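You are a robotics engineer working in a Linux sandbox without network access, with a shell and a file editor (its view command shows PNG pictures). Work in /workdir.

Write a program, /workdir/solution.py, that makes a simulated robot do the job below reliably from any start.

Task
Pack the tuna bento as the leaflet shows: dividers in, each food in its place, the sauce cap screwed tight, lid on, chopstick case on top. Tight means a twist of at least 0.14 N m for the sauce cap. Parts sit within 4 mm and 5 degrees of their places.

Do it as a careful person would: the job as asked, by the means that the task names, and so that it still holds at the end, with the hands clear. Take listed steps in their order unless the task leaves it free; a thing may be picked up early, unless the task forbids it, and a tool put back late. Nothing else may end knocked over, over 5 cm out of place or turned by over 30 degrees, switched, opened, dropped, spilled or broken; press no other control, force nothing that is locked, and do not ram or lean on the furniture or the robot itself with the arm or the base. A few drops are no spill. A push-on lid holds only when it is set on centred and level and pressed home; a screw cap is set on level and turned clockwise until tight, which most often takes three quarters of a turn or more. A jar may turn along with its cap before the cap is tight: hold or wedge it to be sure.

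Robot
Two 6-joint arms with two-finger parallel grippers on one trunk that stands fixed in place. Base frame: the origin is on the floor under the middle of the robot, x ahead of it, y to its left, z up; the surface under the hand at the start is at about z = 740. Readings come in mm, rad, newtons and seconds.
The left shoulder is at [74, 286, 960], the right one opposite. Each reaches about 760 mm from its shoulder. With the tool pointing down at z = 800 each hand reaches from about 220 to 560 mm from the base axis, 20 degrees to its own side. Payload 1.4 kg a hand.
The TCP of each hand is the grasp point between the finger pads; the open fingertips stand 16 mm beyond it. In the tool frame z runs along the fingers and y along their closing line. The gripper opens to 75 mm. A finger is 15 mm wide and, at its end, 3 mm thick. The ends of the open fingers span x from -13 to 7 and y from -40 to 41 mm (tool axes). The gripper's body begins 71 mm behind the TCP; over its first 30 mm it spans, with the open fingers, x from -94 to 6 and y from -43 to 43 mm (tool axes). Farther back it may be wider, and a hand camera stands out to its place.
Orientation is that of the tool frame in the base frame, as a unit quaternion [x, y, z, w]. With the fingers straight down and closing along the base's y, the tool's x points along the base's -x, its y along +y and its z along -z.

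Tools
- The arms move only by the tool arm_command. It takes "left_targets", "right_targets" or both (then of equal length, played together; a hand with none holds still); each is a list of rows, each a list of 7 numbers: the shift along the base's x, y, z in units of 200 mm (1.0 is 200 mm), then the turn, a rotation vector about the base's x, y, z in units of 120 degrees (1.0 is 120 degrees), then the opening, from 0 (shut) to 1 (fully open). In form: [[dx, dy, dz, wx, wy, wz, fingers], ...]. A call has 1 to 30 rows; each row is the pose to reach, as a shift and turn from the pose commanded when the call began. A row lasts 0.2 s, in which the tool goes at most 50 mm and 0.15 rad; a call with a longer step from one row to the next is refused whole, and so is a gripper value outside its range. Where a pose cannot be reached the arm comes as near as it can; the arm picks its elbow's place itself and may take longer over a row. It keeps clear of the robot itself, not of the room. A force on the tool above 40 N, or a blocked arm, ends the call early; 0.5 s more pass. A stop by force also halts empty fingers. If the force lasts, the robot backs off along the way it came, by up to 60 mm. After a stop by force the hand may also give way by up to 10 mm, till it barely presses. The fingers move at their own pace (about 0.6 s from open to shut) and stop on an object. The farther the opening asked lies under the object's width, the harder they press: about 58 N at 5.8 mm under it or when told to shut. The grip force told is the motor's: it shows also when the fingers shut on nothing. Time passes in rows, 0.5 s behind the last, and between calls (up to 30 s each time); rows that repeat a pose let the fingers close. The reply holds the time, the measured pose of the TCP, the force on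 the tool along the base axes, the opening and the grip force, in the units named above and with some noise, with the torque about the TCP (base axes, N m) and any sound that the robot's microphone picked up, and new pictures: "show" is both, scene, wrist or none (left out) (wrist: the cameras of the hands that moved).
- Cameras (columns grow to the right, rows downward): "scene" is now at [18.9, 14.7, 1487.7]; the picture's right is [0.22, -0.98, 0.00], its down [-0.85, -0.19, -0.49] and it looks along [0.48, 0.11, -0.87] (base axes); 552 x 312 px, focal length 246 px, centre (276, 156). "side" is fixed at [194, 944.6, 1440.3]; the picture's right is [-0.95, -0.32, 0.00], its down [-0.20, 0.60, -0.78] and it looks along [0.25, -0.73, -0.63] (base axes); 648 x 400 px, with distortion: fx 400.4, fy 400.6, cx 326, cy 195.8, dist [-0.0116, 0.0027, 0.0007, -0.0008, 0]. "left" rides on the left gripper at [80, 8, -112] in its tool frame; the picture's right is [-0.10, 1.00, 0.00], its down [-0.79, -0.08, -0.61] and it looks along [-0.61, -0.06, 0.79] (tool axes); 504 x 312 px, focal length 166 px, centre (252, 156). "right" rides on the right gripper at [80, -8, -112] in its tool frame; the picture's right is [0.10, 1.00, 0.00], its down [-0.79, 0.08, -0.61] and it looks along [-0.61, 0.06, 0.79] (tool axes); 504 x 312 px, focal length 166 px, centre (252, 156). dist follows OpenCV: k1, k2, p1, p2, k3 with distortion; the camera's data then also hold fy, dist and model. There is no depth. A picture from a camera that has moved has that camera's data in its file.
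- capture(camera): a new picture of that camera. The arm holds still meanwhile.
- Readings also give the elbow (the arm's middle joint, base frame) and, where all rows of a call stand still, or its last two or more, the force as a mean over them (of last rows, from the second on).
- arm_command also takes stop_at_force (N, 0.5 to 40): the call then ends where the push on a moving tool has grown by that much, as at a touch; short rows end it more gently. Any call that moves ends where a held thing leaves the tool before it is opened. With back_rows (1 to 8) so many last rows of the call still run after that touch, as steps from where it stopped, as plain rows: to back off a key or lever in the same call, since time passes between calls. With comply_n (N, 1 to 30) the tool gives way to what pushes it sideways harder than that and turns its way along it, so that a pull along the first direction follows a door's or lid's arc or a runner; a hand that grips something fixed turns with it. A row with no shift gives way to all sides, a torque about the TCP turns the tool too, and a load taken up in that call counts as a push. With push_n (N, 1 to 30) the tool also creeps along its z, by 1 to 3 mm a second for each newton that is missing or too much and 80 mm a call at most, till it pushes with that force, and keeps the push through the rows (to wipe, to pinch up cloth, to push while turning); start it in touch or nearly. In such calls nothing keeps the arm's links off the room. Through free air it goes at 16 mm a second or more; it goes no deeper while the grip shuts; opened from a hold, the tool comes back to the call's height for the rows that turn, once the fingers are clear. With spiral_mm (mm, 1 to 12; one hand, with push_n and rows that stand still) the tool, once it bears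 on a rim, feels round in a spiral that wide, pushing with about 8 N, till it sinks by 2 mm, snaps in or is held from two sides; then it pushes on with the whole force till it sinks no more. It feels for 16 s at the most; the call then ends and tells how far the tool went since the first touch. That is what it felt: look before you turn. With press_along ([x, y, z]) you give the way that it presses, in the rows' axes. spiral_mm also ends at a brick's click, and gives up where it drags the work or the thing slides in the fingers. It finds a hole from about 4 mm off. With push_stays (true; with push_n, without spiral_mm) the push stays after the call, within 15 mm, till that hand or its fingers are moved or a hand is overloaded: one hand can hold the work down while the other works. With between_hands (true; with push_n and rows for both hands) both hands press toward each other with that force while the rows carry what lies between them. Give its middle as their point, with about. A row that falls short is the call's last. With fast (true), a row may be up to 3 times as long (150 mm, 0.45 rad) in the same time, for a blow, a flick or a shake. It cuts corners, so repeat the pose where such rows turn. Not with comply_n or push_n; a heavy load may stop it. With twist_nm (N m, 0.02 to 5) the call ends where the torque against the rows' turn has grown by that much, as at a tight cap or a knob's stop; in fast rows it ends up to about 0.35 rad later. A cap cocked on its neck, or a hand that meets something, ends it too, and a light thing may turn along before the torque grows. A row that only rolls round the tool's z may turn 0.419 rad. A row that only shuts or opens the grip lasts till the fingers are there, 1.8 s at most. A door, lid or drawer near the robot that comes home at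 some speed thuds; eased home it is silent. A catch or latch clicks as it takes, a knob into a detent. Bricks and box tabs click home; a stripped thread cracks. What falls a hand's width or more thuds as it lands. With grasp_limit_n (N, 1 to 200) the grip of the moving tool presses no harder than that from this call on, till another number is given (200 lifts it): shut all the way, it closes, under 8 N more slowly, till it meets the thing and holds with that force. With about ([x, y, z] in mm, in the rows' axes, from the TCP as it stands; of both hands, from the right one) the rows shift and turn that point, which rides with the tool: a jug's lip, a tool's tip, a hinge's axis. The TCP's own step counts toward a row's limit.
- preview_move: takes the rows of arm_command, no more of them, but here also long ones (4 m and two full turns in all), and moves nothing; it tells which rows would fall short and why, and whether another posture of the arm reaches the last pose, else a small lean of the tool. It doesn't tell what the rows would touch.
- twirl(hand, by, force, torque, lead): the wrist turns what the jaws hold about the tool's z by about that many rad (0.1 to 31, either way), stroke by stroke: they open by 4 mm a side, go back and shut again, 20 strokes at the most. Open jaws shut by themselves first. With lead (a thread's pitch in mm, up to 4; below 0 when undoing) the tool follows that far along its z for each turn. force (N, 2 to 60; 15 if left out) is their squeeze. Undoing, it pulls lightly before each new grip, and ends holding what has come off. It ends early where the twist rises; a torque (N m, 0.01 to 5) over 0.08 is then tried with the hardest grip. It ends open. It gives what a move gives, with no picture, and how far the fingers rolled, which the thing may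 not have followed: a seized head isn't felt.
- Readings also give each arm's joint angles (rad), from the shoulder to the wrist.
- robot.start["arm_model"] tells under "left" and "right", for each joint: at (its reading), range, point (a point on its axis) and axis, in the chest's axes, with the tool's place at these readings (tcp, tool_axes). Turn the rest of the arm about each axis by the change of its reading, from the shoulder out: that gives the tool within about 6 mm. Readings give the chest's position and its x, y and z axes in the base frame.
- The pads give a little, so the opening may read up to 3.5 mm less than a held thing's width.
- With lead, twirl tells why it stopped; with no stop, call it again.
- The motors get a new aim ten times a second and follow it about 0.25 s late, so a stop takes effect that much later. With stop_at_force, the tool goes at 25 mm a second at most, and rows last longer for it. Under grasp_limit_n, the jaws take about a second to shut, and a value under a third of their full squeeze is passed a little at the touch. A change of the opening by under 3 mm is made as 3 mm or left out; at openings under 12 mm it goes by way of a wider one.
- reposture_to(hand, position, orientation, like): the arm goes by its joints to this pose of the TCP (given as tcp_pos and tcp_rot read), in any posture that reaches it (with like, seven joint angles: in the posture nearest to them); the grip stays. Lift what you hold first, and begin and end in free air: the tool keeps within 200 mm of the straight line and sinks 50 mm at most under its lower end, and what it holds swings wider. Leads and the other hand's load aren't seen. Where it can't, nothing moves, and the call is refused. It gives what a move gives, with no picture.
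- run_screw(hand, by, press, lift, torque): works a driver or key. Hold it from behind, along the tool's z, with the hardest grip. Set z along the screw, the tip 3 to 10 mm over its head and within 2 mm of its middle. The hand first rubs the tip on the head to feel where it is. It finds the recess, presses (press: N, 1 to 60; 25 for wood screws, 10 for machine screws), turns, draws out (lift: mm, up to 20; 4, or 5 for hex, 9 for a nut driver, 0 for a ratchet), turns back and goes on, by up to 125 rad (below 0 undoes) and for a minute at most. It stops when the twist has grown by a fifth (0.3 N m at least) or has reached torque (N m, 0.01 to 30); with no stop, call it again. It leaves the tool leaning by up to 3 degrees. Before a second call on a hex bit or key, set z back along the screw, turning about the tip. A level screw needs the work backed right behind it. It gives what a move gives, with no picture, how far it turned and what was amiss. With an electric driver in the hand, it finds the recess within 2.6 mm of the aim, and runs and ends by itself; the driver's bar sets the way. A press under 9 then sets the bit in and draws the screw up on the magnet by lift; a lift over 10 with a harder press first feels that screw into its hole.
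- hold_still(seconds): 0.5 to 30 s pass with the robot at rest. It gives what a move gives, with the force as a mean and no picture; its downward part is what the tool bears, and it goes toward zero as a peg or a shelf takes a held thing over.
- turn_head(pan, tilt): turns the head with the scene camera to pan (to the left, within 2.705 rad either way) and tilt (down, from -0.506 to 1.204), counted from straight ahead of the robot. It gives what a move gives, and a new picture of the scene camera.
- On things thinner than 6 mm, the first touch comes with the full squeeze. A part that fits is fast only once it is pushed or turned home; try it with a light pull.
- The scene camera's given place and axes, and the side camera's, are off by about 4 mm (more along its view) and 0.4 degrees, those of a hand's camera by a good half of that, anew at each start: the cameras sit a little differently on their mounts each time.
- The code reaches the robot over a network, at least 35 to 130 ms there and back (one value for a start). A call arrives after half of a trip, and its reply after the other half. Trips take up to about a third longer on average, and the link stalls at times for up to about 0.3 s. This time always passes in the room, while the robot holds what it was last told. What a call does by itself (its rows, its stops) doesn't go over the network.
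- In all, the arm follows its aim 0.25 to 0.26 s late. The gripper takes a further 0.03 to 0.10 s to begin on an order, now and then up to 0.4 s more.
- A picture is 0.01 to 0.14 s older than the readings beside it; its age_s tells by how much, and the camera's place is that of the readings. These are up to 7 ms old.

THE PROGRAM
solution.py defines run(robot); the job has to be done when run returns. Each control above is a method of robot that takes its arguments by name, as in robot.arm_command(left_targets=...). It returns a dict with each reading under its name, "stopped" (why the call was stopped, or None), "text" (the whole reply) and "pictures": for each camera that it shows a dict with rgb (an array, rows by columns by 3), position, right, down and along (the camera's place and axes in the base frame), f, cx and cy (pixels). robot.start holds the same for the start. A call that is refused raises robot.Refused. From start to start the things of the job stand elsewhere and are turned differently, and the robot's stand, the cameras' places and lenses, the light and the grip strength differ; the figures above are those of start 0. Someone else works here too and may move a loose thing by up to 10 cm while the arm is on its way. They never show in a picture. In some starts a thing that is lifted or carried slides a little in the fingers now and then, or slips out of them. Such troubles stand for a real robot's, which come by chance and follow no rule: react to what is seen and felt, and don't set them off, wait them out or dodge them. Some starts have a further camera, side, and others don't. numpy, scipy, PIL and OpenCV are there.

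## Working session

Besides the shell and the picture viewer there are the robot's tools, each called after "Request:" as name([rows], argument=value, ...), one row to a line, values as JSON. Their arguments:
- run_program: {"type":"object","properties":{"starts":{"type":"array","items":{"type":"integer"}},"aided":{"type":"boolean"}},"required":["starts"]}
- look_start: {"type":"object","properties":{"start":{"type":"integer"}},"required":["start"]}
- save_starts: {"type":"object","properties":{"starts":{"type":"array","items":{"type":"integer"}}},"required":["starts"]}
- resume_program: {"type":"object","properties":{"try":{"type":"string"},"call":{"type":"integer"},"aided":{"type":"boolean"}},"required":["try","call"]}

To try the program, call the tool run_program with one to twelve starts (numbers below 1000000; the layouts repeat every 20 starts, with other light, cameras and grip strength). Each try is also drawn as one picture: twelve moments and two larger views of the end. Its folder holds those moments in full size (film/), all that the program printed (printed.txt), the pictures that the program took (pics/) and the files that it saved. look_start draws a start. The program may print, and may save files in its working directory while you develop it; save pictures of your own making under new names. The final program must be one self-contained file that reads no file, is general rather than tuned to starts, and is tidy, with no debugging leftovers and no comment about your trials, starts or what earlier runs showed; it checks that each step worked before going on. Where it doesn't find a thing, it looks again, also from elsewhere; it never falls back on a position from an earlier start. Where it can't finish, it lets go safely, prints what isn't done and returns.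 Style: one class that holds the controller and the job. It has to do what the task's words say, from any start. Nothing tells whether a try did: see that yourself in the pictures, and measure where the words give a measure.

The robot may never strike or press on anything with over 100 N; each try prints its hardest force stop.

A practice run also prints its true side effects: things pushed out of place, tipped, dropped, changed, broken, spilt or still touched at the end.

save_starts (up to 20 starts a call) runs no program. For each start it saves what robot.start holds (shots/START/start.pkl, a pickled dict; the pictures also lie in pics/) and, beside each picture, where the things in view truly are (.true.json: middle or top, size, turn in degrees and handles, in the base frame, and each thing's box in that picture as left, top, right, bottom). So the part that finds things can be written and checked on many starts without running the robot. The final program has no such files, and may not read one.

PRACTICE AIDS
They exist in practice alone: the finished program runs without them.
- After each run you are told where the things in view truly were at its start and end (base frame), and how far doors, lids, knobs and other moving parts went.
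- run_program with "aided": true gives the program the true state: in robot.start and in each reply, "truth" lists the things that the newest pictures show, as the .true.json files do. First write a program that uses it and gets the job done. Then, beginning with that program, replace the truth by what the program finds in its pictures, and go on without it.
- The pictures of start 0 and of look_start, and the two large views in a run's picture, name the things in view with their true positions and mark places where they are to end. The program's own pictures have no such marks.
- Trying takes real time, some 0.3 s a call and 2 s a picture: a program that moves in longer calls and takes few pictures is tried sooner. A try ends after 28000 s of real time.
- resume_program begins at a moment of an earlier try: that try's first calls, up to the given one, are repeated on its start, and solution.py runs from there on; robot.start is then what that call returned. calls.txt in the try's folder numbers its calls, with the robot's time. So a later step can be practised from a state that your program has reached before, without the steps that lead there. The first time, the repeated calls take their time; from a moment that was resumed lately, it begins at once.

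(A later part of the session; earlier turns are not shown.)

```bash
cd /workdir && cat src/27_find.py src/30_plan.py
```

```text
    # ------------------------------------------------------------ finding

    def in_box(self, point):
        return (self.box.pose is not None and self.box.holder is None
                and (abs((inv(self.box.pose) @ [*point[:2], self.box.pose[2, 3], 1])[:2]) < self.box.shape.half[:2]).all())

    def beyond_board(self, points):
        """How far these points lie outside the board's edge."""
        local = (points[..., :2] - self.board[:2, 3]) @ self.board[:2, :2]
        return (abs(local) - BOARD_HALF[:2]).max(-1)

    def resting(self, thing, pose, height):
        """The ways in which the thing may rest at about this place and turn: poses, each with its covariance."""
        sideways, yaw = 4 + thing.shape.half.max() / 30, min(0.2, 5 / thing.shape.half.max())
        at = lambda level: shift(z=level + height - pose[2, 3]) @ pose
        flat = lambda level, up, tilt: (at(level), self.spread(thing, pose, sideways, up, tilt, yaw))
        if self.board is None:
            return [flat(BOARD_Z, 3, 0.025)]
        if thing is not self.box and self.in_box(pose[:3, 3]):
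            floor = self.box.pose[2, 3] + FLOOR_Z
            return [flat(floor, 0.5, 0.01), flat(floor + 6, 5, 0.3), flat(floor + 24, 8, 0.3)]
        beyond = self.beyond_board(pose[:3, 3])
        if not thing.shape.small:
            corners = self.beyond_board(carry(pose, corner_points(thing.shape, 50)))
            if corners.max() < 0 or corners.min() > 10:
                return [flat(BOARD_Z if beyond < 0 else TABLE_Z, 0.5, 0.003)]
            return [flat(BOARD_Z - 1 if beyond < 0 else TABLE_Z + 3, 2, 0.025)]
        outward = unit(self.beyond_board(pose[:3, 3] + np.eye(3)) - beyond)
        reach = (corner_points(thing.shape) @ pose[:3, :3].T @ outward).max()
        ways = [flat(BOARD_Z, 0.7, 0.01)] * bool(beyond < 8) + [flat(TABLE_Z, 0.7, 0.01)] * bool(beyond > reach - 8)
        edge, axis = shift(*(pose[:3, 3] - beyond * outward)[:2], BOARD_Z), np.cross([0, 0, 1], outward)
        for spans in ((1.25, 1.12), (1.65, 1.4)) * bool(-2 < beyond < reach + 16):
            leaning, steeper = (edge @ twist(np.r_[0, 0, 0, np.arcsin(min(10 / (span * reach), 0.8)) * axis])
                                @ shift(*(span - 1) * reach * outward - pose[:3, 3] + [0, 0, height]) @ pose
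                                for span in spans)
            step = untwist(inv(leaning) @ steeper)
            ways.append((leaning, self.spread(thing, leaning, 3.5, 1, 0.02, yaw) + np.outer(step, step)))
        return ways

    def variants(self, thing, pose, count):
        """The ways in which the thing may rest at about this pose, on any of its sides, lying in so many directions."""
        place, ways = shift(*pose[:2, 3]) @ turn(2, np.arctan2(-pose[0, 1], pose[1, 1])), []
        for way, (rest, height) in enumerate(resting_turns(thing.kind, thing.tumbled)):
            if not way or thing.tumbled or self.beyond_board(pose[:3, 3]) > 0:
                directions = 1 if abs(rest[2, 2]) > 0.5 else 2 if thing.shape.period else count
                for yaw in np.arange(directions) * 2 * np.pi / directions:
                    ways += self.resting(thing, place @ turn(2, yaw) @ rest, height)[:2 if way else None]
        return ways

    def rated(self, sights, thing, pose, cov):
        """The best pose near this one, with how much the views that show it best speak for it."""
        def clarity(view, to_camera, _):
            points = carry(to_camera @ pose, thing.shape.points[::8])
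            return np.mean(look_up(view, project(view, points))[1] * (points[:, 2] > 30))**3 / norm(points.mean(0))

        fits, weights = [], np.array([clarity(*sight) for sight in sights])
        for k in np.argsort(-weights)[:min(3, (weights > 0.3 * weights.max()).sum())]:
            view, to_camera, blocks = sights[k]
            seen, area, share = search(view, thing.shape, to_camera @ pose, cov, blocks, self.rng)
            fits.append((weights[k], area, share, outline_share(view, thing.shape, seen, blocks), inv(to_camera) @ seen))
        if not fits:
            return SimpleNamespace(outline=0)
        weights, *figures, poses = (np.array(column) for column in zip(*fits))
        area, share, outline = np.average(figures, 1, weights)
        pose = poses[np.argmax(weights * figures[2] * figures[1])]
        return SimpleNamespace(kind=thing.kind, pose=pose, cov=cov, share=share, outline=outline,
                               merit=area * share * outline * (0.8 if tilt_of(pose) > 1 else 1))

    def candidates(self, views, thing, region, count):
        """Where in the region (least x and y, greatest x and y) a thing of this kind may be, the likeliest first."""
        sights, found = [], []
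        ground = np.stack(np.meshgrid(np.arange(*region[::2], CELL), np.arange(*region[1::2], CELL), BOARD_Z,
                                      indexing='ij'), -1)[:, :, 0]
        if thing.shape.small:
            ground[..., 2] += (TABLE_Z - BOARD_Z) * (self.beyond_board(ground) / 20).clip(0, 1)
        for view in views:
            camera = self.camera(view)
            into, half = blocks = self.blocks(camera, [thing])
            mask = (half[:, :2].min(1) < 50) | (not thing.shape.small)
            into, half = into[mask], half[mask]
            if self.leaflet:
                into, half = np.r_[into, [inv(self.leaflet[0]) @ camera]], np.r_[half, [self.leaflet[1]]]
            sights.append((covered(view, (into, half)), inv(camera), blocks))
        for way, (rest, height) in enumerate(resting_turns(thing.kind, thing.tumbled)):
            top = ground + [0, 0, 2 * height - 4 if thing.shape.small else height]
            for match in matches(sights, thing.shape, rest, top, count):
                if not way or thing.tumbled or self.beyond_board(match[:3, 3]) > 0:
                    found += [self.rated(sights, thing, *each) for each in self.variants(thing, match, 2)]
        found = [each for each in found if each.outline > 0.3 and each.share * each.outline > 0.06]
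        return sorted(found, key=lambda each: -each.merit)

    def identify(self, views, things, region):
        """Gives these things the free places that suit them best in the views; returns those that got none."""
        missing, found = list(things), []
        for thing in missing:
            if thing.pose is not None:
                thing.heading = self.where(thing)[:3, 0]
            thing.pose, thing.holder = None, None
        for kind in sorted({thing.kind for thing in missing}):
            alike = [thing for thing in missing if thing.kind == kind]
            found += self.candidates(views, alike[0], region, len(alike) + 3)
        for each in sorted(found, key=lambda each: -each.merit):
            thing = next((thing for thing in missing if thing.kind == each.kind), None)
            if thing is not None:
                core = carry(each.pose, corner_points(thing.shape) * 0.5)
                if distances(core, self.solids(room=False)).min() > 0:
                    inside = thing is not self.box and self.in_box(each.pose[:3, 3])
                    flip = turn(2, thing.shape.period * (each.pose[:3, 0] @ thing.heading < 0))
                    axes = np.kron(np.eye(2), flip[:3, :3])
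                    self.assume(thing, each.pose @ flip, axes.T @ each.cov @ axes, 'box' if inside else None)
                    self.noted(thing, each, found)
                    missing = [other for other in missing if other is not thing]
        return missing

    def noted(self, thing, each, found):
        pass

    def look_over(self, hand, points, heights, count):
        """Pictures that show these points from near by and from several sides."""
        self.use(hand)
        arm, views = self.arms[hand], []
        tools, shows = self.outlooks(hand, points, heights)
        eyes = (tools @ CAMERA_MOUNT[hand])[:, :3, 3]
        rays, q = points - eyes[:, None], self.joints_for(hand, tools)
        worth = shows * np.minimum(160 / norm(rays, axis=2), 1) * (-4 * unit(rays)[..., 2] - 2.5).clip(0, 1)
        rays = unit(rays)
        for _ in range(3 * count):
            gain = lambda some: worth[some].sum(1) * (1 - 0.08 * abs(q[some] - arm.q).max(1))
            best = np.argsort(-gain(np.arange(len(q))))[:40]
            if len(views) == count or not worth[best].any():
                break
            blocks = self.blocks(without=[thing for thing in self.things if thing.shape.small])
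            clear = self.clearance(tools[best], self.bulk(hand, 75)) > arm.margin
            worth[best] *= clear[:, None] * ~np.array([hidden(eye, points, blocks) for eye in eyes[best]])
            best = best[np.argmax(gain(best))]
            if worth[best].any() and self.travel(hand, q[best], 75):
                views.append(self.picture(hand))
                self.take_bearings(views[-1])
                worth *= np.where(worth[best] > 0, 0.6 * (1 - (rays * rays[best]).sum(2).clip(0)**6), 1)
            worth[best] = 0
        return views

    def take_bearings(self, view):
        """Whatever large things the view shows keep the arm's errors known."""
        for thing in self.known():
            near = norm((self.where(thing) - self.camera(view))[:3, 3]) < (650 if thing is self.box else 330)
            if near and not (thing.shape.small or thing.doubtful or thing.holder) and self.shown(view, thing) > 0.5:
                self.observe(view, thing)

    def nearer_hand(self, point):
        return 'left' if point[1] > 0 else 'right'

    def look_for(self, thing, point, radius, count):
        """Looks for the thing within this radius of the point."""
        extent, low = (radius, 800) if thing.shape.small else (radius + 100, 890)
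        spots = np.c_[tuple(grid(*(np.linspace(-0.7, 0.7, 4) * extent + point[k] for k in (0, 1)), [BOARD_Z + 25]))]
        views = self.look_over(self.nearer_hand(point), spots, (low, low + 60 + radius / 2), count)
        if not views or self.identify(views, [thing], np.r_[point[:2] - radius, point[:2] + radius]):
            return False
        ways = self.variants(thing, self.where(thing), 12)
        thing.doubtful, self.examined = not self.choose(views, thing, ways), thing
        return not thing.doubtful

    def table_views(self, count):
        """Pictures of the whole working area, and that area's bounds."""
        x, y = self.board[:2, 3]
        region = np.array([x - 210, y - 560, x + 230, y + 680])
        spots = np.c_[tuple(grid(np.arange(*region[::2], 55), np.arange(*region[1::2], 55), [BOARD_Z + 15]))]
        sides = {'left': spots[:, 1] > y - 60, 'right': spots[:, 1] < y}
        return [view for hand in SIDE for view in self.look_over(hand, spots[sides[hand]], (900, 1010), count)], region

    def locate(self, thing, far=True):
        """Makes sure where a doubtful thing is: from near by, then round about, then all over the table."""
        if thing.holder in SIDE or thing.pose is not None and not thing.doubtful:
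            return
        if thing.pose is not None:
            point = self.where(thing)[:3, 3]
            if thing.shape.small and self.look_for(thing, point, 30, 2):
                return
            if not self.look_for(thing, point, 140, 3):
                thing.pose = None
            elif not thing.shape.small:
                return
        for _ in range(2):
            if thing.pose is None and far:
                views, region = self.table_views(5)
                self.identify(views, [thing], region)
            if thing.pose is not None and self.look_for(thing, self.where(thing)[:3, 3], 30, 2):
                return
            thing.pose = None
        raise RuntimeError(f'the {thing.kind} is not to be found')

    def survey(self):
        """Finds the box and the dividers' rack from the head, learns the arms' errors there, then finds the rest."""
        for hand in SIDE:
            self.park(hand)
        rack = SimpleNamespace(kind='rack', shape=SHAPES['rack'], tumbled=False)
        for pan, tilt in ((0.1, 1.05), (0.4, 0.95), (-0.2, 0.95), (0.1, 0.8)):
            views = [self.view_of('scene', self.robot.turn_head(pan=pan, tilt=tilt)['pictures']['scene'])]
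            if not self.identify(views, [self.box], (200, -400, 800, 600)):
                racks = self.candidates(views, rack, (200, -400, 800, 600), 4)
                if racks:
                    break
        else:
            raise RuntimeError('the box and the dividers are not to be found')
        slot = shift(*racks[0].pose[:2, 3], BOARD_Z + 17) @ turn(2, wrap(yaw_of(racks[0].pose) + np.pi / 2, np.pi))
        self.set_room(slot @ shift(38))
        pose = slot @ shift(38) @ turn(2, np.pi / 2)
        self.assume(self.dividers[0], pose, self.spread(self.dividers[0], pose, 9, 0.5, 0.004, 0.02))
        self.assume(self.box, *self.resting(self.box, self.box.pose, 27.5)[0])
        self.loosen(self.box, 3)
        for hand in SIDE:
            self.calibrate(hand)
            self.set_room(self.dividers[0].pose @ turn(2, -np.pi / 2))
            for divider, y in zip(self.dividers[1:], (38, 76)):
                pose = self.dividers[0].pose @ shift(y=y)
                self.assume(divider, pose, self.spread(divider, pose, 3, 0.5, 0.004, 0.015))
        views, region = self.table_views(5)
        self.identify(views, [self.lid, self.case], region)
        self.identify(views, [thing for thing in self.things if thing.shape.small], region)
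        for thing in self.known([self.box] + self.dividers):
            thing.doubtful = self.beyond_board(thing.pose[:3, 3]) > -14

    # ------------------------------------------------------------ keeping clear

    def solids(self, without=(), floor=True, room=True):
        solids = self.fixtures + self.floors * floor if room else []
        for thing in self.known(without):
            if thing.holder not in SIDE:
                pose, shape = self.where(thing), thing.shape
                corner = 0 if shape.period else shape.half[0]
                solids += [(pose @ shift(*middle), half, corner) for middle, half in [*shape.boxes, *shape.panes]]
        return solids

    def clearance(self, tools, balls, without=(), floor=True):
        return (distances(carry(tools, balls[:, :3]), self.solids(without, floor)) - balls[:, 3]).min(-1)

    def held(self, hand):
        return next((thing for thing in self.things if thing.holder == hand), None)

    def bulk(self, hand, opening):
        """Balls for the hand with what it holds."""
        thing, balls = self.held(hand), hand_points(opening, 8)
        if thing is None:
            balls = np.r_[balls, hand_points(opening / 3, 12)[:-len(BODY_POINTS)]]
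        else:
            load = carry(thing.pose, corner_points(thing.shape))
            balls = np.r_[balls, np.c_[load, np.full(len(load), 12 * (thing is self.box))]]
        return balls

    def rough_joints(self, hand, tools):
        errors = self.arms[hand].errors
        return inverse(hand, tools) - errors[:6] - errors[6:12] * [0, 10, 5, 1, 0, 0]

    def awkwardness(self, hand, tools):
        """How near these poses are to the ends of the arm's reach; infinite beyond them."""
        q = self.rough_joints(hand, tools)
        margin = joint_margin(q)
        return np.where(margin > 0.07, (0.3 - margin).clip(0) * 4 + (0.85 - q[..., 2]).clip(0) * 2, np.inf)

    def route(self, hand, goal, balls, margin):
        """Joint angles to pass on the way to these, so that the hand keeps clear; None if there are none."""
        arm = self.arms[hand]
        ends = np.array([arm.goal, goal])
        tools = true_tool(hand, ends, 0, arm.errors)
        room = np.minimum(self.clearance(tools, balls), margin)
        inward = unit([60, 300 * SIDE[hand]] - tools[:, :2, 3])
        ways = [ends]
        for rise, pull in sorted(zip(*grid([0, 20, 45, 75, 110, 160, 220], [0, 40, 100, 170])), key=sum):
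            raised = shift(*(pull * inward).T, tools[:, 2, 3].max() + rise - tools[:, 2, 3]) @ tools
            above = np.clip(self.joints_for(hand, raised), JOINT_LOW + 0.05, JOINT_HIGH - 0.05)
            ways.append(np.r_[ends[:1], above, ends[1:]])
        for way in ways:
            path = np.vstack([np.linspace(a, b, int((abs(b - a) * JOINT_LEVER).sum() / 15) + 2)
                              for a, b in zip(way, way[1:])])
            gone = np.r_[0, np.cumsum(norm(np.diff(path, axis=0) * JOINT_LEVER, axis=1))]
            needed = np.minimum(np.minimum(room[0] + 0.15 * gone, room[1] + 0.15 * (gone[-1] - gone)), margin) - 2
            if (self.clearance(true_tool(hand, path, 0, arm.errors), balls) > needed).all():
                return way[1:]
        return None

    def travel(self, hand, goal, opening=None):
        """Takes the arm to these joint angles through free air."""
        arm = self.arms[hand]
        for _ in range(3):
            if arm.command is None:
                self.regain_command(hand)
            width = arm.width if self.held(hand) else max(arm.width, opening or 0)
            way = self.route(hand, goal, self.bulk(hand, width), arm.margin)
            if way is None:
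                return False
            pace, opening = (0.6, None) if self.held(hand) else (1.0, opening)
            if self.follow(hand, self.sweep(hand, way, pace), opening):
                return True
        return False

    def slide(self, hand, tool, speed=60, rest=2, **options):
        """Moves the tool straight to this pose, at about so many mm a second."""
        arm = self.arms[hand]
        if arm.command is None:
            self.regain_command(hand)
        path = self.joints_for(hand, straight(true_tool(hand, arm.goal, arm.slack, arm.errors), tool, speed / 5))
        if joint_margin(path[-1]) < -0.01:
            return None
        return self.follow(hand, np.clip(path, JOINT_LOW, JOINT_HIGH), rest=rest, **options)

    def park(self, hand):
        if abs(self.arms[hand].q - PARKED[hand]).max() > 0.1:
            self.travel(hand, PARKED[hand], 75)

    def use(self, hand):
        """Gets the other arm out of this one's way."""
        for other in SIDE:
            if other != hand:
                self.park(other)

    # ------------------------------------------------------------ choosing views

    def outlooks(self, hand, points, heights, count=9000):
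        """Random poses in reach near these points, and which points each one's camera sees beside the fingers."""
        draw = lambda low, high: self.rng.uniform(low, high, count)
        x, y, _ = points[self.rng.integers(len(points), size=count)].T
        reach = heights[1] - BOARD_Z
        tools = (shift(x + draw(-reach - 60, reach / 2), y + draw(-reach - 60, reach + 60), draw(*heights))
                 @ turn(2, draw(-np.pi, np.pi)) @ turn(0, draw(-0.4, 0.4)) @ turn(1, draw(-0.7, 0.5)) @ FLIP)
        tools = tools[self.awkwardness(hand, tools) < 1]
        seen = carry(inv(tools @ CAMERA_MOUNT[hand]), points)
        u, v = np.moveaxis(seen[..., :2] / seen[..., 2:].clip(1), -1, 0)
        return tools, (abs(u) < 1.3) & (abs(v) < 0.8) & ((v < -0.22) | (abs(u) > 0.8 + v) | (abs(u) < 0.1) & (v < 0.1))

    def calibrate(self, hand, count=7):
        """Learns the arm's errors from views of the box's rim in postures that differ much."""
        self.use(hand)
        arm, visited = self.arms[hand], [self.arms[hand].q]
        for _ in range(2 * count):
            rim = carry(self.box.pose, corner_points(self.box.shape, 60))
            tools, shows = self.outlooks(hand, rim[rim[:, 2] > self.box.pose[2, 3]], (850, 1000), 14000)
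            best = np.argsort(-shows.mean(1), kind='stable')[:150]
            best = best[self.clearance(tools[best], self.bulk(hand, 75)) > arm.margin]
            share = shows[best].mean(1)
            q = self.joints_for(hand, tools[best[share >= min(0.75, 0.9 * share.max(initial=0))]])
            novelty = norm((q[:, None] - np.array(visited)) * [2, 1.5, 1.5, 2, 2, 0.6], axis=2).min(1)
            goal = q[np.argmax(novelty - 0.2 * abs(q - arm.q).max(1))]
            if self.travel(hand, goal, 75):
                view = self.picture(hand)
                if self.observe(view, self.box):
                    visited.append(goal)
                    arm.margin = max(15, 45 - 8 * (len(visited) - 1))
                    if len(visited) > 4 and self.shown(view, self.dividers[0]) > 0.7:
                        self.observe(view, self.dividers[0])
            if len(visited) > count:
                return
        raise RuntimeError(f'the {hand} hand does not see the box where it is expected')
```

```bash
cd /workdir && cat src/35_hands.py
```

```text
    def set_room(self, rack):
        """The board, the table, the leaflet and the wall, by the pose of the long divider's place in the rack."""
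        rack = shift(*rack[:2, 3], BOARD_Z + 17) @ turn(2, yaw_of(rack))
        self.board = rack @ shift(57.6, 0, -22)
        self.floors = [(self.board, BOARD_HALF, 0), (shift(0, 0, TABLE_Z - 50), np.array([2e3, 2e3, 50]), 0)]
        self.fixtures = [(rack @ shift(x, y, -12), np.array([8.0, 7, 5]), 0)
                         for x, span in ((0, 70), (-38, 49), (-76, 49)) for y in (-span, span)]
        self.leaflet = (rack @ shift(278, 0, -27) @ turn(1, 28 * DEG) @ shift(10, 0, 165), np.array([10.0, 235, 140]), 0)
        self.fixtures += [self.leaflet, (rack @ shift(0, -800, 0), np.array([900.0, 100, 900]), 0),
                          (shift(0, 0, 700), np.array([165.0, 480, 195]), 0)]
        self.fixtures += [(shift(x, y, 900), np.array([radius, radius, height]), radius)
                          for x, y, radius, height in ((60, 300, 75.0, 140), (60, -300, 75.0, 140), (0, 0, 60.0, 700))]

    # ------------------------------------------------------------ choosing grips and spots

    def crowding(self, tools, widths, thing):
        """How hard it is for the open hand to get to these poses round the thing, and the best openings for it."""
        slack, balls = np.array([[1.5], [4], [7], [10]]), hand_points(0)
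        openings = np.minimum(widths + 2 * slack + np.zeros(len(tools)), 75)
        ways = backed(tools, np.array([0, 8, 20, 36])[:, None, None])
        gaps = (distances(carry(ways, opened(balls, openings)), self.solids([thing])) - balls[:, 3]).min(0)
        costs = 0.3 * (5 - gaps.min(-1)).clip(0) + 0.12 * (15 - gaps[..., -len(BODY_POINTS):].min(-1)).clip(0)
        costs = np.where(np.minimum.accumulate(gaps.min(-1)) > 0.5, costs + 0.08 * (10 - slack), np.inf)[1:]
        return costs.min(0), openings[1 + costs.argmin(0), np.arange(len(tools))]

    def rough_draws(self, hand, thing, anchors, figures):
        """Seeks grips that come at the thing askew, for where it lies at the end of the arm's reach."""
        low = np.array([-0.7, -0.42, -0.55, -1, 0] if thing.shape.small else [-0.7, 0, -0.26, 0, 0])
        high = np.array([1.25, 0.42, 0.55, 1, 1] if thing.shape.small else [0.9, 0, 0.26, 0, 0])
        rows, draws = self.rng.integers(len(anchors), size=4000), self.rng.uniform(low, high, (4000, 5))
        pose, balls, solids = self.where(thing), hand_points(0, 30), self.solids([thing])
        for step in (0.12, 0.06, 0.03, 0.015, 0.01):
            poses, _, costs = grip_poses(anchors[rows], figures[rows], draws)
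            tools = pose @ poses
            q = self.rough_joints(hand, tools)
            short = norm((forward(hand, inverse(hand, tools)) - tools)[:, :3, 3], axis=1) + 25 * (0.2 - joint_margin(q)).clip(0)
            points = carry(tools, opened(balls, figures[rows, 0] + 14))
            costs = costs + 0.5 * short + 0.5 * (4 - (distances(points, solids) - balls[:, 3]).min(1)).clip(0)
            best = np.argsort(costs)[:100]
            rows, draws = np.tile(rows[best], 15), np.tile(draws[best], (15, 1))
            draws[100:] = (draws[100:] + step * (high - low) * self.rng.standard_normal((1400, 5))).clip(low, high)
        return rows[:300], draws[:300]

    def grips(self, hand, thing, rough):
        """The grips that this hand can take on the thing, about in the order of their cost."""
        if thing.holder in SIDE:
            if thing.holder == hand:
                yield SimpleNamespace(held=inv(thing.pose), width=self.arms[hand].width, least=0, cost=0)
            return
        pose = self.where(thing)
        anchors, figures = handles(thing.kind, pose)
        rows, pitch = grid(np.arange(len(anchors)), PITCHES)
        draws = np.c_[pitch, np.zeros((len(rows), 4))]
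        if rough:
            rows, draws = map(np.concatenate, zip((rows, draws), self.rough_draws(hand, thing, anchors, figures)))
        poses, held, least = grip_poses(anchors[rows], figures[rows], draws)
        least += self.awkwardness(hand, pose @ poses)
        least[np.isinf(self.awkwardness(hand, backed(pose @ poses, HOVER)))] = np.inf
        order = np.argsort(least)[:np.isfinite(least).sum()]
        for first in range(0, len(order), 50):
            some = order[first:first + 50]
            costs, openings = self.crowding(pose @ poses[some], figures[rows[some], 0] + 14 * abs(draws[some, 1]), thing)
            for k, cost, opening in zip(some, costs, openings):
                if np.isfinite(cost):
                    yield SimpleNamespace(pose=poses[k], held=held[k], width=figures[rows[k], 0], opening=opening,
                                          least=least[k], cost=least[k] + cost)

    def plan(self, hand, thing, goals, rough=False, bound=np.inf):
        """The cheapest way to take the thing and set it down at one of the poses that goals(grip) offers."""
        best, worst = None, 50 if thing.holder == hand and not thing.shape.small else np.inf
        for grip in islice(self.grips(hand, thing, rough), 600):
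            if grip.least >= bound:
                break
            poses, costs = goals(grip)
            tools = poses @ grip.held
            costs = costs + grip.cost + self.awkwardness(hand, tools)
            some = np.argsort(costs)[:min(8, (costs < bound).sum())]
            if len(some):
                costs = (costs[some] + self.crowding(tools[some], grip.width, thing)[0].clip(0, worst)
                         + 0.3 * self.awkwardness(hand, shift(z=HOVER) @ tools[some]))
                if costs.min() < bound:
                    bound = costs.min()
                    best = SimpleNamespace(hand=hand, grip=grip, goal=poses[some[costs.argmin()]], cost=bound)
        return best

    def seats(self, thing):
        """The goals that put the thing in its place in the box."""
        poses = self.where(self.box) @ thing.place @ turn(2, np.arange(0, 2 * np.pi, thing.shape.period or np.pi / 12))
        return lambda grip: (poses, 8 * max(tilt_of(grip.held @ FLIP) - 0.3, 0))

    def stands(self, thing, up):
        """The goals that stand a small thing on the board for the left hand, with this axis of it upward."""
        spots = carry(self.board, np.c_[tuple(grid(np.arange(-138, 139, 12), np.arange(-410, 411, 12), [5]))])
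        room = distances(spots + [0, 0, 6], self.solids([thing], floor=False))
        costs = (norm(spots[:, :2] - [60, 300], axis=1) - 400).clip(0) / 60 + (48 - room).clip(0) / 8
        costs = np.where(room > 32, costs, np.inf)
        if thing.holder != 'left':
            costs += (norm(spots[:, :2] - [60, -300], axis=1) - 440).clip(0) / 80
        chosen = []
        while len(chosen) < 14 and np.isfinite(costs.min()):
            chosen.append(np.r_[spots[costs.argmin()], costs.min()])
            costs[norm(spots - chosen[-1][:3], axis=1) < 35] = np.inf
        x, y, z, costs = np.reshape(chosen, (-1, 4)).T[..., None]
        heading, pitch = grid(np.arange(18) * np.pi / 9, PITCHES)
        tools, corners = turn(2, heading) @ turn(1, pitch) @ FLIP, corner_points(thing.shape)

        def goals(grip):
            turns = tools @ inv(grip.held)
            turns[:, :3, 3] = 0
            lean = np.arccos((turns[:, 2, :3] @ up).clip(-1, 1))
            turns, lean = turns[lean < 0.42], lean[lean < 0.42]
            poses = shift(x, y, z - carry(turns, corners)[..., 2].min(1)) @ turns
            return poses.reshape(-1, 4, 4), (costs + 6 * lean).ravel()

        return goals

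    def flat_poses(self, thing, ys):
        """Poses in which a large thing lies level with the board, about the left arm."""
        x, y, yaw = grid(np.arange(-175, 171, 15), ys, np.arange(12) * np.pi / 12)
        return self.board @ shift(x, y, 5 + thing.shape.half[2]) @ turn(2, yaw)

    def footprint(self, thing, poses):
        x, y, z = thing.shape.half
        return carry(poses, np.c_[tuple(grid(np.linspace(-x, x, 13), np.linspace(-y, y, int(y / 10) + 2), [7 - z]))])

    def sidings(self, thing, taken):
        """The goals that lay the lid or the case out of the way, clear of a box at the pose taken."""
        poses = self.flat_poses(thing, np.arange(-150, 640, 15))
        poses = poses[norm(poses[:, :2, 3] - [60, 300], axis=1) < 610]
        points = self.footprint(thing, poses)
        room = distances(points, self.solids([thing, self.box], floor=False)).min(1)
        boxes = distances(points, [(pose, self.box.shape.half, 0) for pose in (taken, self.where(self.box))]).min(1)
        local = carry(inv(self.board), points)
        on_table = (local[..., 0].min(1) > -215) & (local[..., 1].max(1) < 750)
        beyond = self.beyond_board(points)
        costs = (35 - np.minimum(room, boxes)).clip(0) / 15 + 1.5 * ((beyond.max(1) > 0) & (beyond.min(1) < 8))
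        poses[beyond.min(1) > 8, 2, 3] += TABLE_Z - BOARD_Z
        keep = on_table & (room > 12) & (boxes > 18)
        poses, costs = poses[keep], costs[keep]
        return lambda grip: (np.r_[poses, poses @ turn(2, np.pi)], np.r_[costs, costs])

    def box_costs(self, poses):
        """How hard it would be for the left hand to fill a box at these poses."""
        u, v, heading = np.array([(u, v, heading) for v in (-43, 43) for u, heading in (
            (-99, 0), (-63, np.pi), (63, 0), (99, np.pi))]).T
        tools = poses[:, None, None] @ shift(u, v) @ turn(2, heading) @ turn(1, np.array([[0], [0.2], [-0.2]])) @ FLIP
        costs = self.awkwardness('left', tools) + [[0], [0.5], [0.5]]
        across = poses[:, None, None] @ shift([-40, 40], 0, 13) @ turn(2, np.array([[1], [-1]]) * np.pi / 2) @ FLIP
        costs = np.c_[costs.min(1), self.awkwardness('left', across).min(1)].clip(0, 8)
        return 2 * costs.mean(1) + costs.max(1)

    # ------------------------------------------------------------ taking and setting down

    def confirm(self, view, thing):
        """Observes the thing, allowing for a small shift if it isn't where it was."""
        if self.observe(view, thing):
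            return True
        before, size = self.cov.copy(), thing.shape.half.max()
        if thing.holder in SIDE:
            self.cov[np.ix_(thing.rows, thing.rows)] += 25 * self.arms[thing.holder].sliding
        else:
            self.loosen(thing, 5, *(0, 0) if thing.shape.small else (2, 2 / size), 4 / size)
        if self.observe(view, thing):
            return True
        self.cov = before
        return False

    def camouflaged(self, thing):
        """A red divider doesn't show against the box's red lining."""
        return thing.kind.endswith('divider') and any(map(self.in_box, carry(self.where(thing), corner_points(thing.shape, 60))))

    def look(self, hand, needed=(), others=()):
        """Takes a picture in which the needed things have to be seen; the others are observed if they show."""
        view = self.picture(hand)
        for thing in others:
            if self.camouflaged(thing):
                continue
            if thing.holder == hand or self.shown(view, thing) > 0.4:
                self.confirm(view, thing)
        for thing in needed:
            if not self.confirm(view, thing):
                thing.doubtful = True
                raise RuntimeError(f'the {thing.kind} is not where it was')
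        return view

    def look_round(self, view, point, without):
        """Checks on the small things near this point."""
        for thing in self.known(without):
            if thing.shape.small and thing.holder not in SIDE and norm(self.where(thing)[:2, 3] - point[:2]) < 85:
                if self.shown(view, thing) > 0.85 and not self.confirm(view, thing) and thing.holder is None:
                    thing.doubtful = True

    def aim(self, hand, target, watch, tolerance=FINE, looks=3):
        """Brings the tool to target(), looking anew at the watched things after each move."""
        self.look(hand, others=watch)
        for _ in range(looks):
            if abs(self.miss(hand, target()) / tolerance).max() < 1.2:
                break
            self.settle(hand, target(), tolerance)
            self.look(hand, others=watch)

    def reach(self, hand, tool, opening=None):
        self.use(hand)
        if not self.travel(hand, self.joints_for(hand, tool), opening):
            raise RuntimeError(f'the {hand} hand finds no free way')

    def approach(self, hand, tool, speed=50):
        if not self.slide(hand, tool, speed):
            raise RuntimeError(f'the {hand} hand was stopped on its way')

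    def withdraw(self, hand, distance=HOVER):
        if not self.slide(hand, backed(self.tool(hand), distance)):
            self.slide(hand, backed(self.tool(hand), distance / 2) @ shift(z=-distance / 2))

    def fingers(self, hand, opening, **options):
        arm = self.arms[hand]
        if arm.command is None:
            self.regain_command(hand)
        self.play(hand, [arm.command] * 3, opening, **options)
        return arm.width

    def grasp(self, hand, thing, grip):
        """Closes on the thing; its pose is from now on kept in the tool's frame."""
        arm, askew = self.arms[hand], abs(untwist(inv(grip.pose) @ grip.held)[3:])
        width = self.fingers(hand, 0, grasp_limit_n=SQUEEZE.get(thing.kind, SOFT_SQUEEZE))
        give = 5 if thing.kind in SQUEEZE else 9
        if not max(grip.width - give, 0.8) < width < grip.width + 3.5 + 25 * askew.sum():
            self.fingers(hand, grip.opening)
            thing.doubtful = True
            raise RuntimeError(f'the fingers did not close on the {thing.kind} as they should')
        slip = untwist(inv(self.tool(hand)) @ self.where(thing) @ grip.pose) * [1, 0, 1, 0, 1, 0]
        pose = twist(slip) @ inv(grip.held)
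        lever = np.eye(6)
        lever[:3, 3:] = np.cross(pose[:3, 3], np.eye(3))
        lever = np.kron(np.eye(2), pose[:3, :3].T) @ lever
        size = max(thing.shape.half.max(), 25)
        wobble = np.array([0.5 / size + 0.005, 1.2 / size, 0.3 / size]) + 0.7 * askew
        cov, arm.sliding = (lever @ np.diag(np.square(spreads)) @ lever.T
                            for spreads in ([1.2, 0.4, 1.2, *wobble], [0.7, 0.1, 0.7, 0.002, 0.9 / size, 0.002]))
        for each in (cov, arm.sliding) * (not thing.shape.period):
            each[5], each[:, 5] = 0, 0
        self.assume(thing, self.tool(hand) @ pose, cov, hand)
        arm.hold = max(0.55 * grip.width if grip.width > 10 else 0, 0.7)

    def pick(self, thing, way):
        hand, grip = way.hand, way.grip
        if thing.holder == hand:
            return
        at = lambda up: backed(self.where(thing) @ grip.pose, up)
        watch = [self.box] * (thing.holder == 'box') + [thing]
        self.reach(hand, at(HOVER), grip.opening)
        fresh, self.examined = self.examined is thing, None
        view = self.look(hand, watch[:-1] if fresh else watch, watch[-1:] * fresh)
        self.look_round(view, self.where(thing)[:3, 3], [thing])
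        if np.isinf(self.crowding(at(0)[None], grip.width, thing)[0] + self.awkwardness(hand, at(0))):
            raise RuntimeError(f'the {thing.kind} has to be taken another way')
        top = carry(self.where(thing), corner_points(thing.shape))[:, 2].max()
        near = min(top + 7 - (at(0) @ [0, 0, 16, 1])[2], HOVER - 10)
        self.approach(hand, at(near))
        self.aim(hand, lambda: at(near), watch, FINE * max(1, (grip.opening - grip.width) / 9))
        self.approach(hand, at(0), 40)
        self.aim(hand, lambda: at(0), watch, FINE * 1.3, 1)
        if norm(self.miss(hand, at(0))[:3]) > 6:
            thing.doubtful = True
            raise RuntimeError(f'the fingers do not get round the {thing.kind}')
        self.grasp(hand, thing, grip)
        self.withdraw(hand, HOVER + 25 * (thing is self.box))
        self.arms[hand].lifted = self.tool(hand)
        self.look_at_load(hand)

    def look_at_load(self, hand, needed=()):
        """Things may slide in the fingers on the way: sees anew how the held one lies."""
        thing = self.held(hand)
        self.cov[np.ix_(thing.rows, thing.rows)] += self.arms[hand].sliding
        return self.look(hand, needed, [thing])

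    def over(self, hand, goal, holder, up):
        """The tool's pose that holds its load this far over a goal, given in the holder's frame."""
        return self.frame(holder) @ shift(z=up) @ goal @ inv(self.held(hand).pose)

    def release(self, hand, goal, holder, sideways):
        """Lets go of the load, which is taken to come to rest level at about the goal, and draws back."""
        thing, arm = self.held(hand), self.arms[hand]
        cost, opening = self.crowding(self.tool(hand)[None] @ shift(z=-2), arm.width, thing)
        goal, size = self.frame(holder) @ goal, thing.shape.half.max()
        level, height = levelled(thing.shape, goal)
        pose = shift(*self.where(thing)[:2, 3], carry(goal, corner_points(thing.shape))[:, 2].min() + height)
        pose = pose @ turn(2, yaw_of(self.where(thing) @ inv(goal))) @ shift(*-level[:3, 3]) @ level
        self.assume(thing, pose, self.spread(thing, pose, sideways, 0.5, min(0.6 / size, 0.01), sideways / size), holder)
        thing.tumbled = True
        self.fingers(hand, opening[0] if np.isfinite(cost[0]) else arm.width + 7)
        self.withdraw(hand)

    def set_down(self, hand, goal):
        """Sets the load down on the board or the table."""
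        thing = self.held(hand)
        self.reach(hand, self.over(hand, goal, None, HOVER + 25 * (thing is self.box)))
        self.take_bearings(self.look_at_load(hand))
        if thing is self.box:
            goal = shift(*0.7 * (goal - self.where(thing))[:2, 3]) @ goal
        self.approach(hand, self.over(hand, goal, None, 8))
        if thing is not self.box:
            self.settle(hand, self.over(hand, goal, None, 8), FINE * [3, 3, 1.3, 3, 3, 3])
        self.approach(hand, self.over(hand, goal, None, -3 * (thing is self.box)), 25)
        self.release(hand, goal, None, 4)
        if not thing.shape.small:
            pose = self.where(thing)
            self.assume(thing, *self.resting(thing, pose, thing.shape.half[2])[0])
        thing.doubtful = not self.confirm(self.picture(hand), thing)
```

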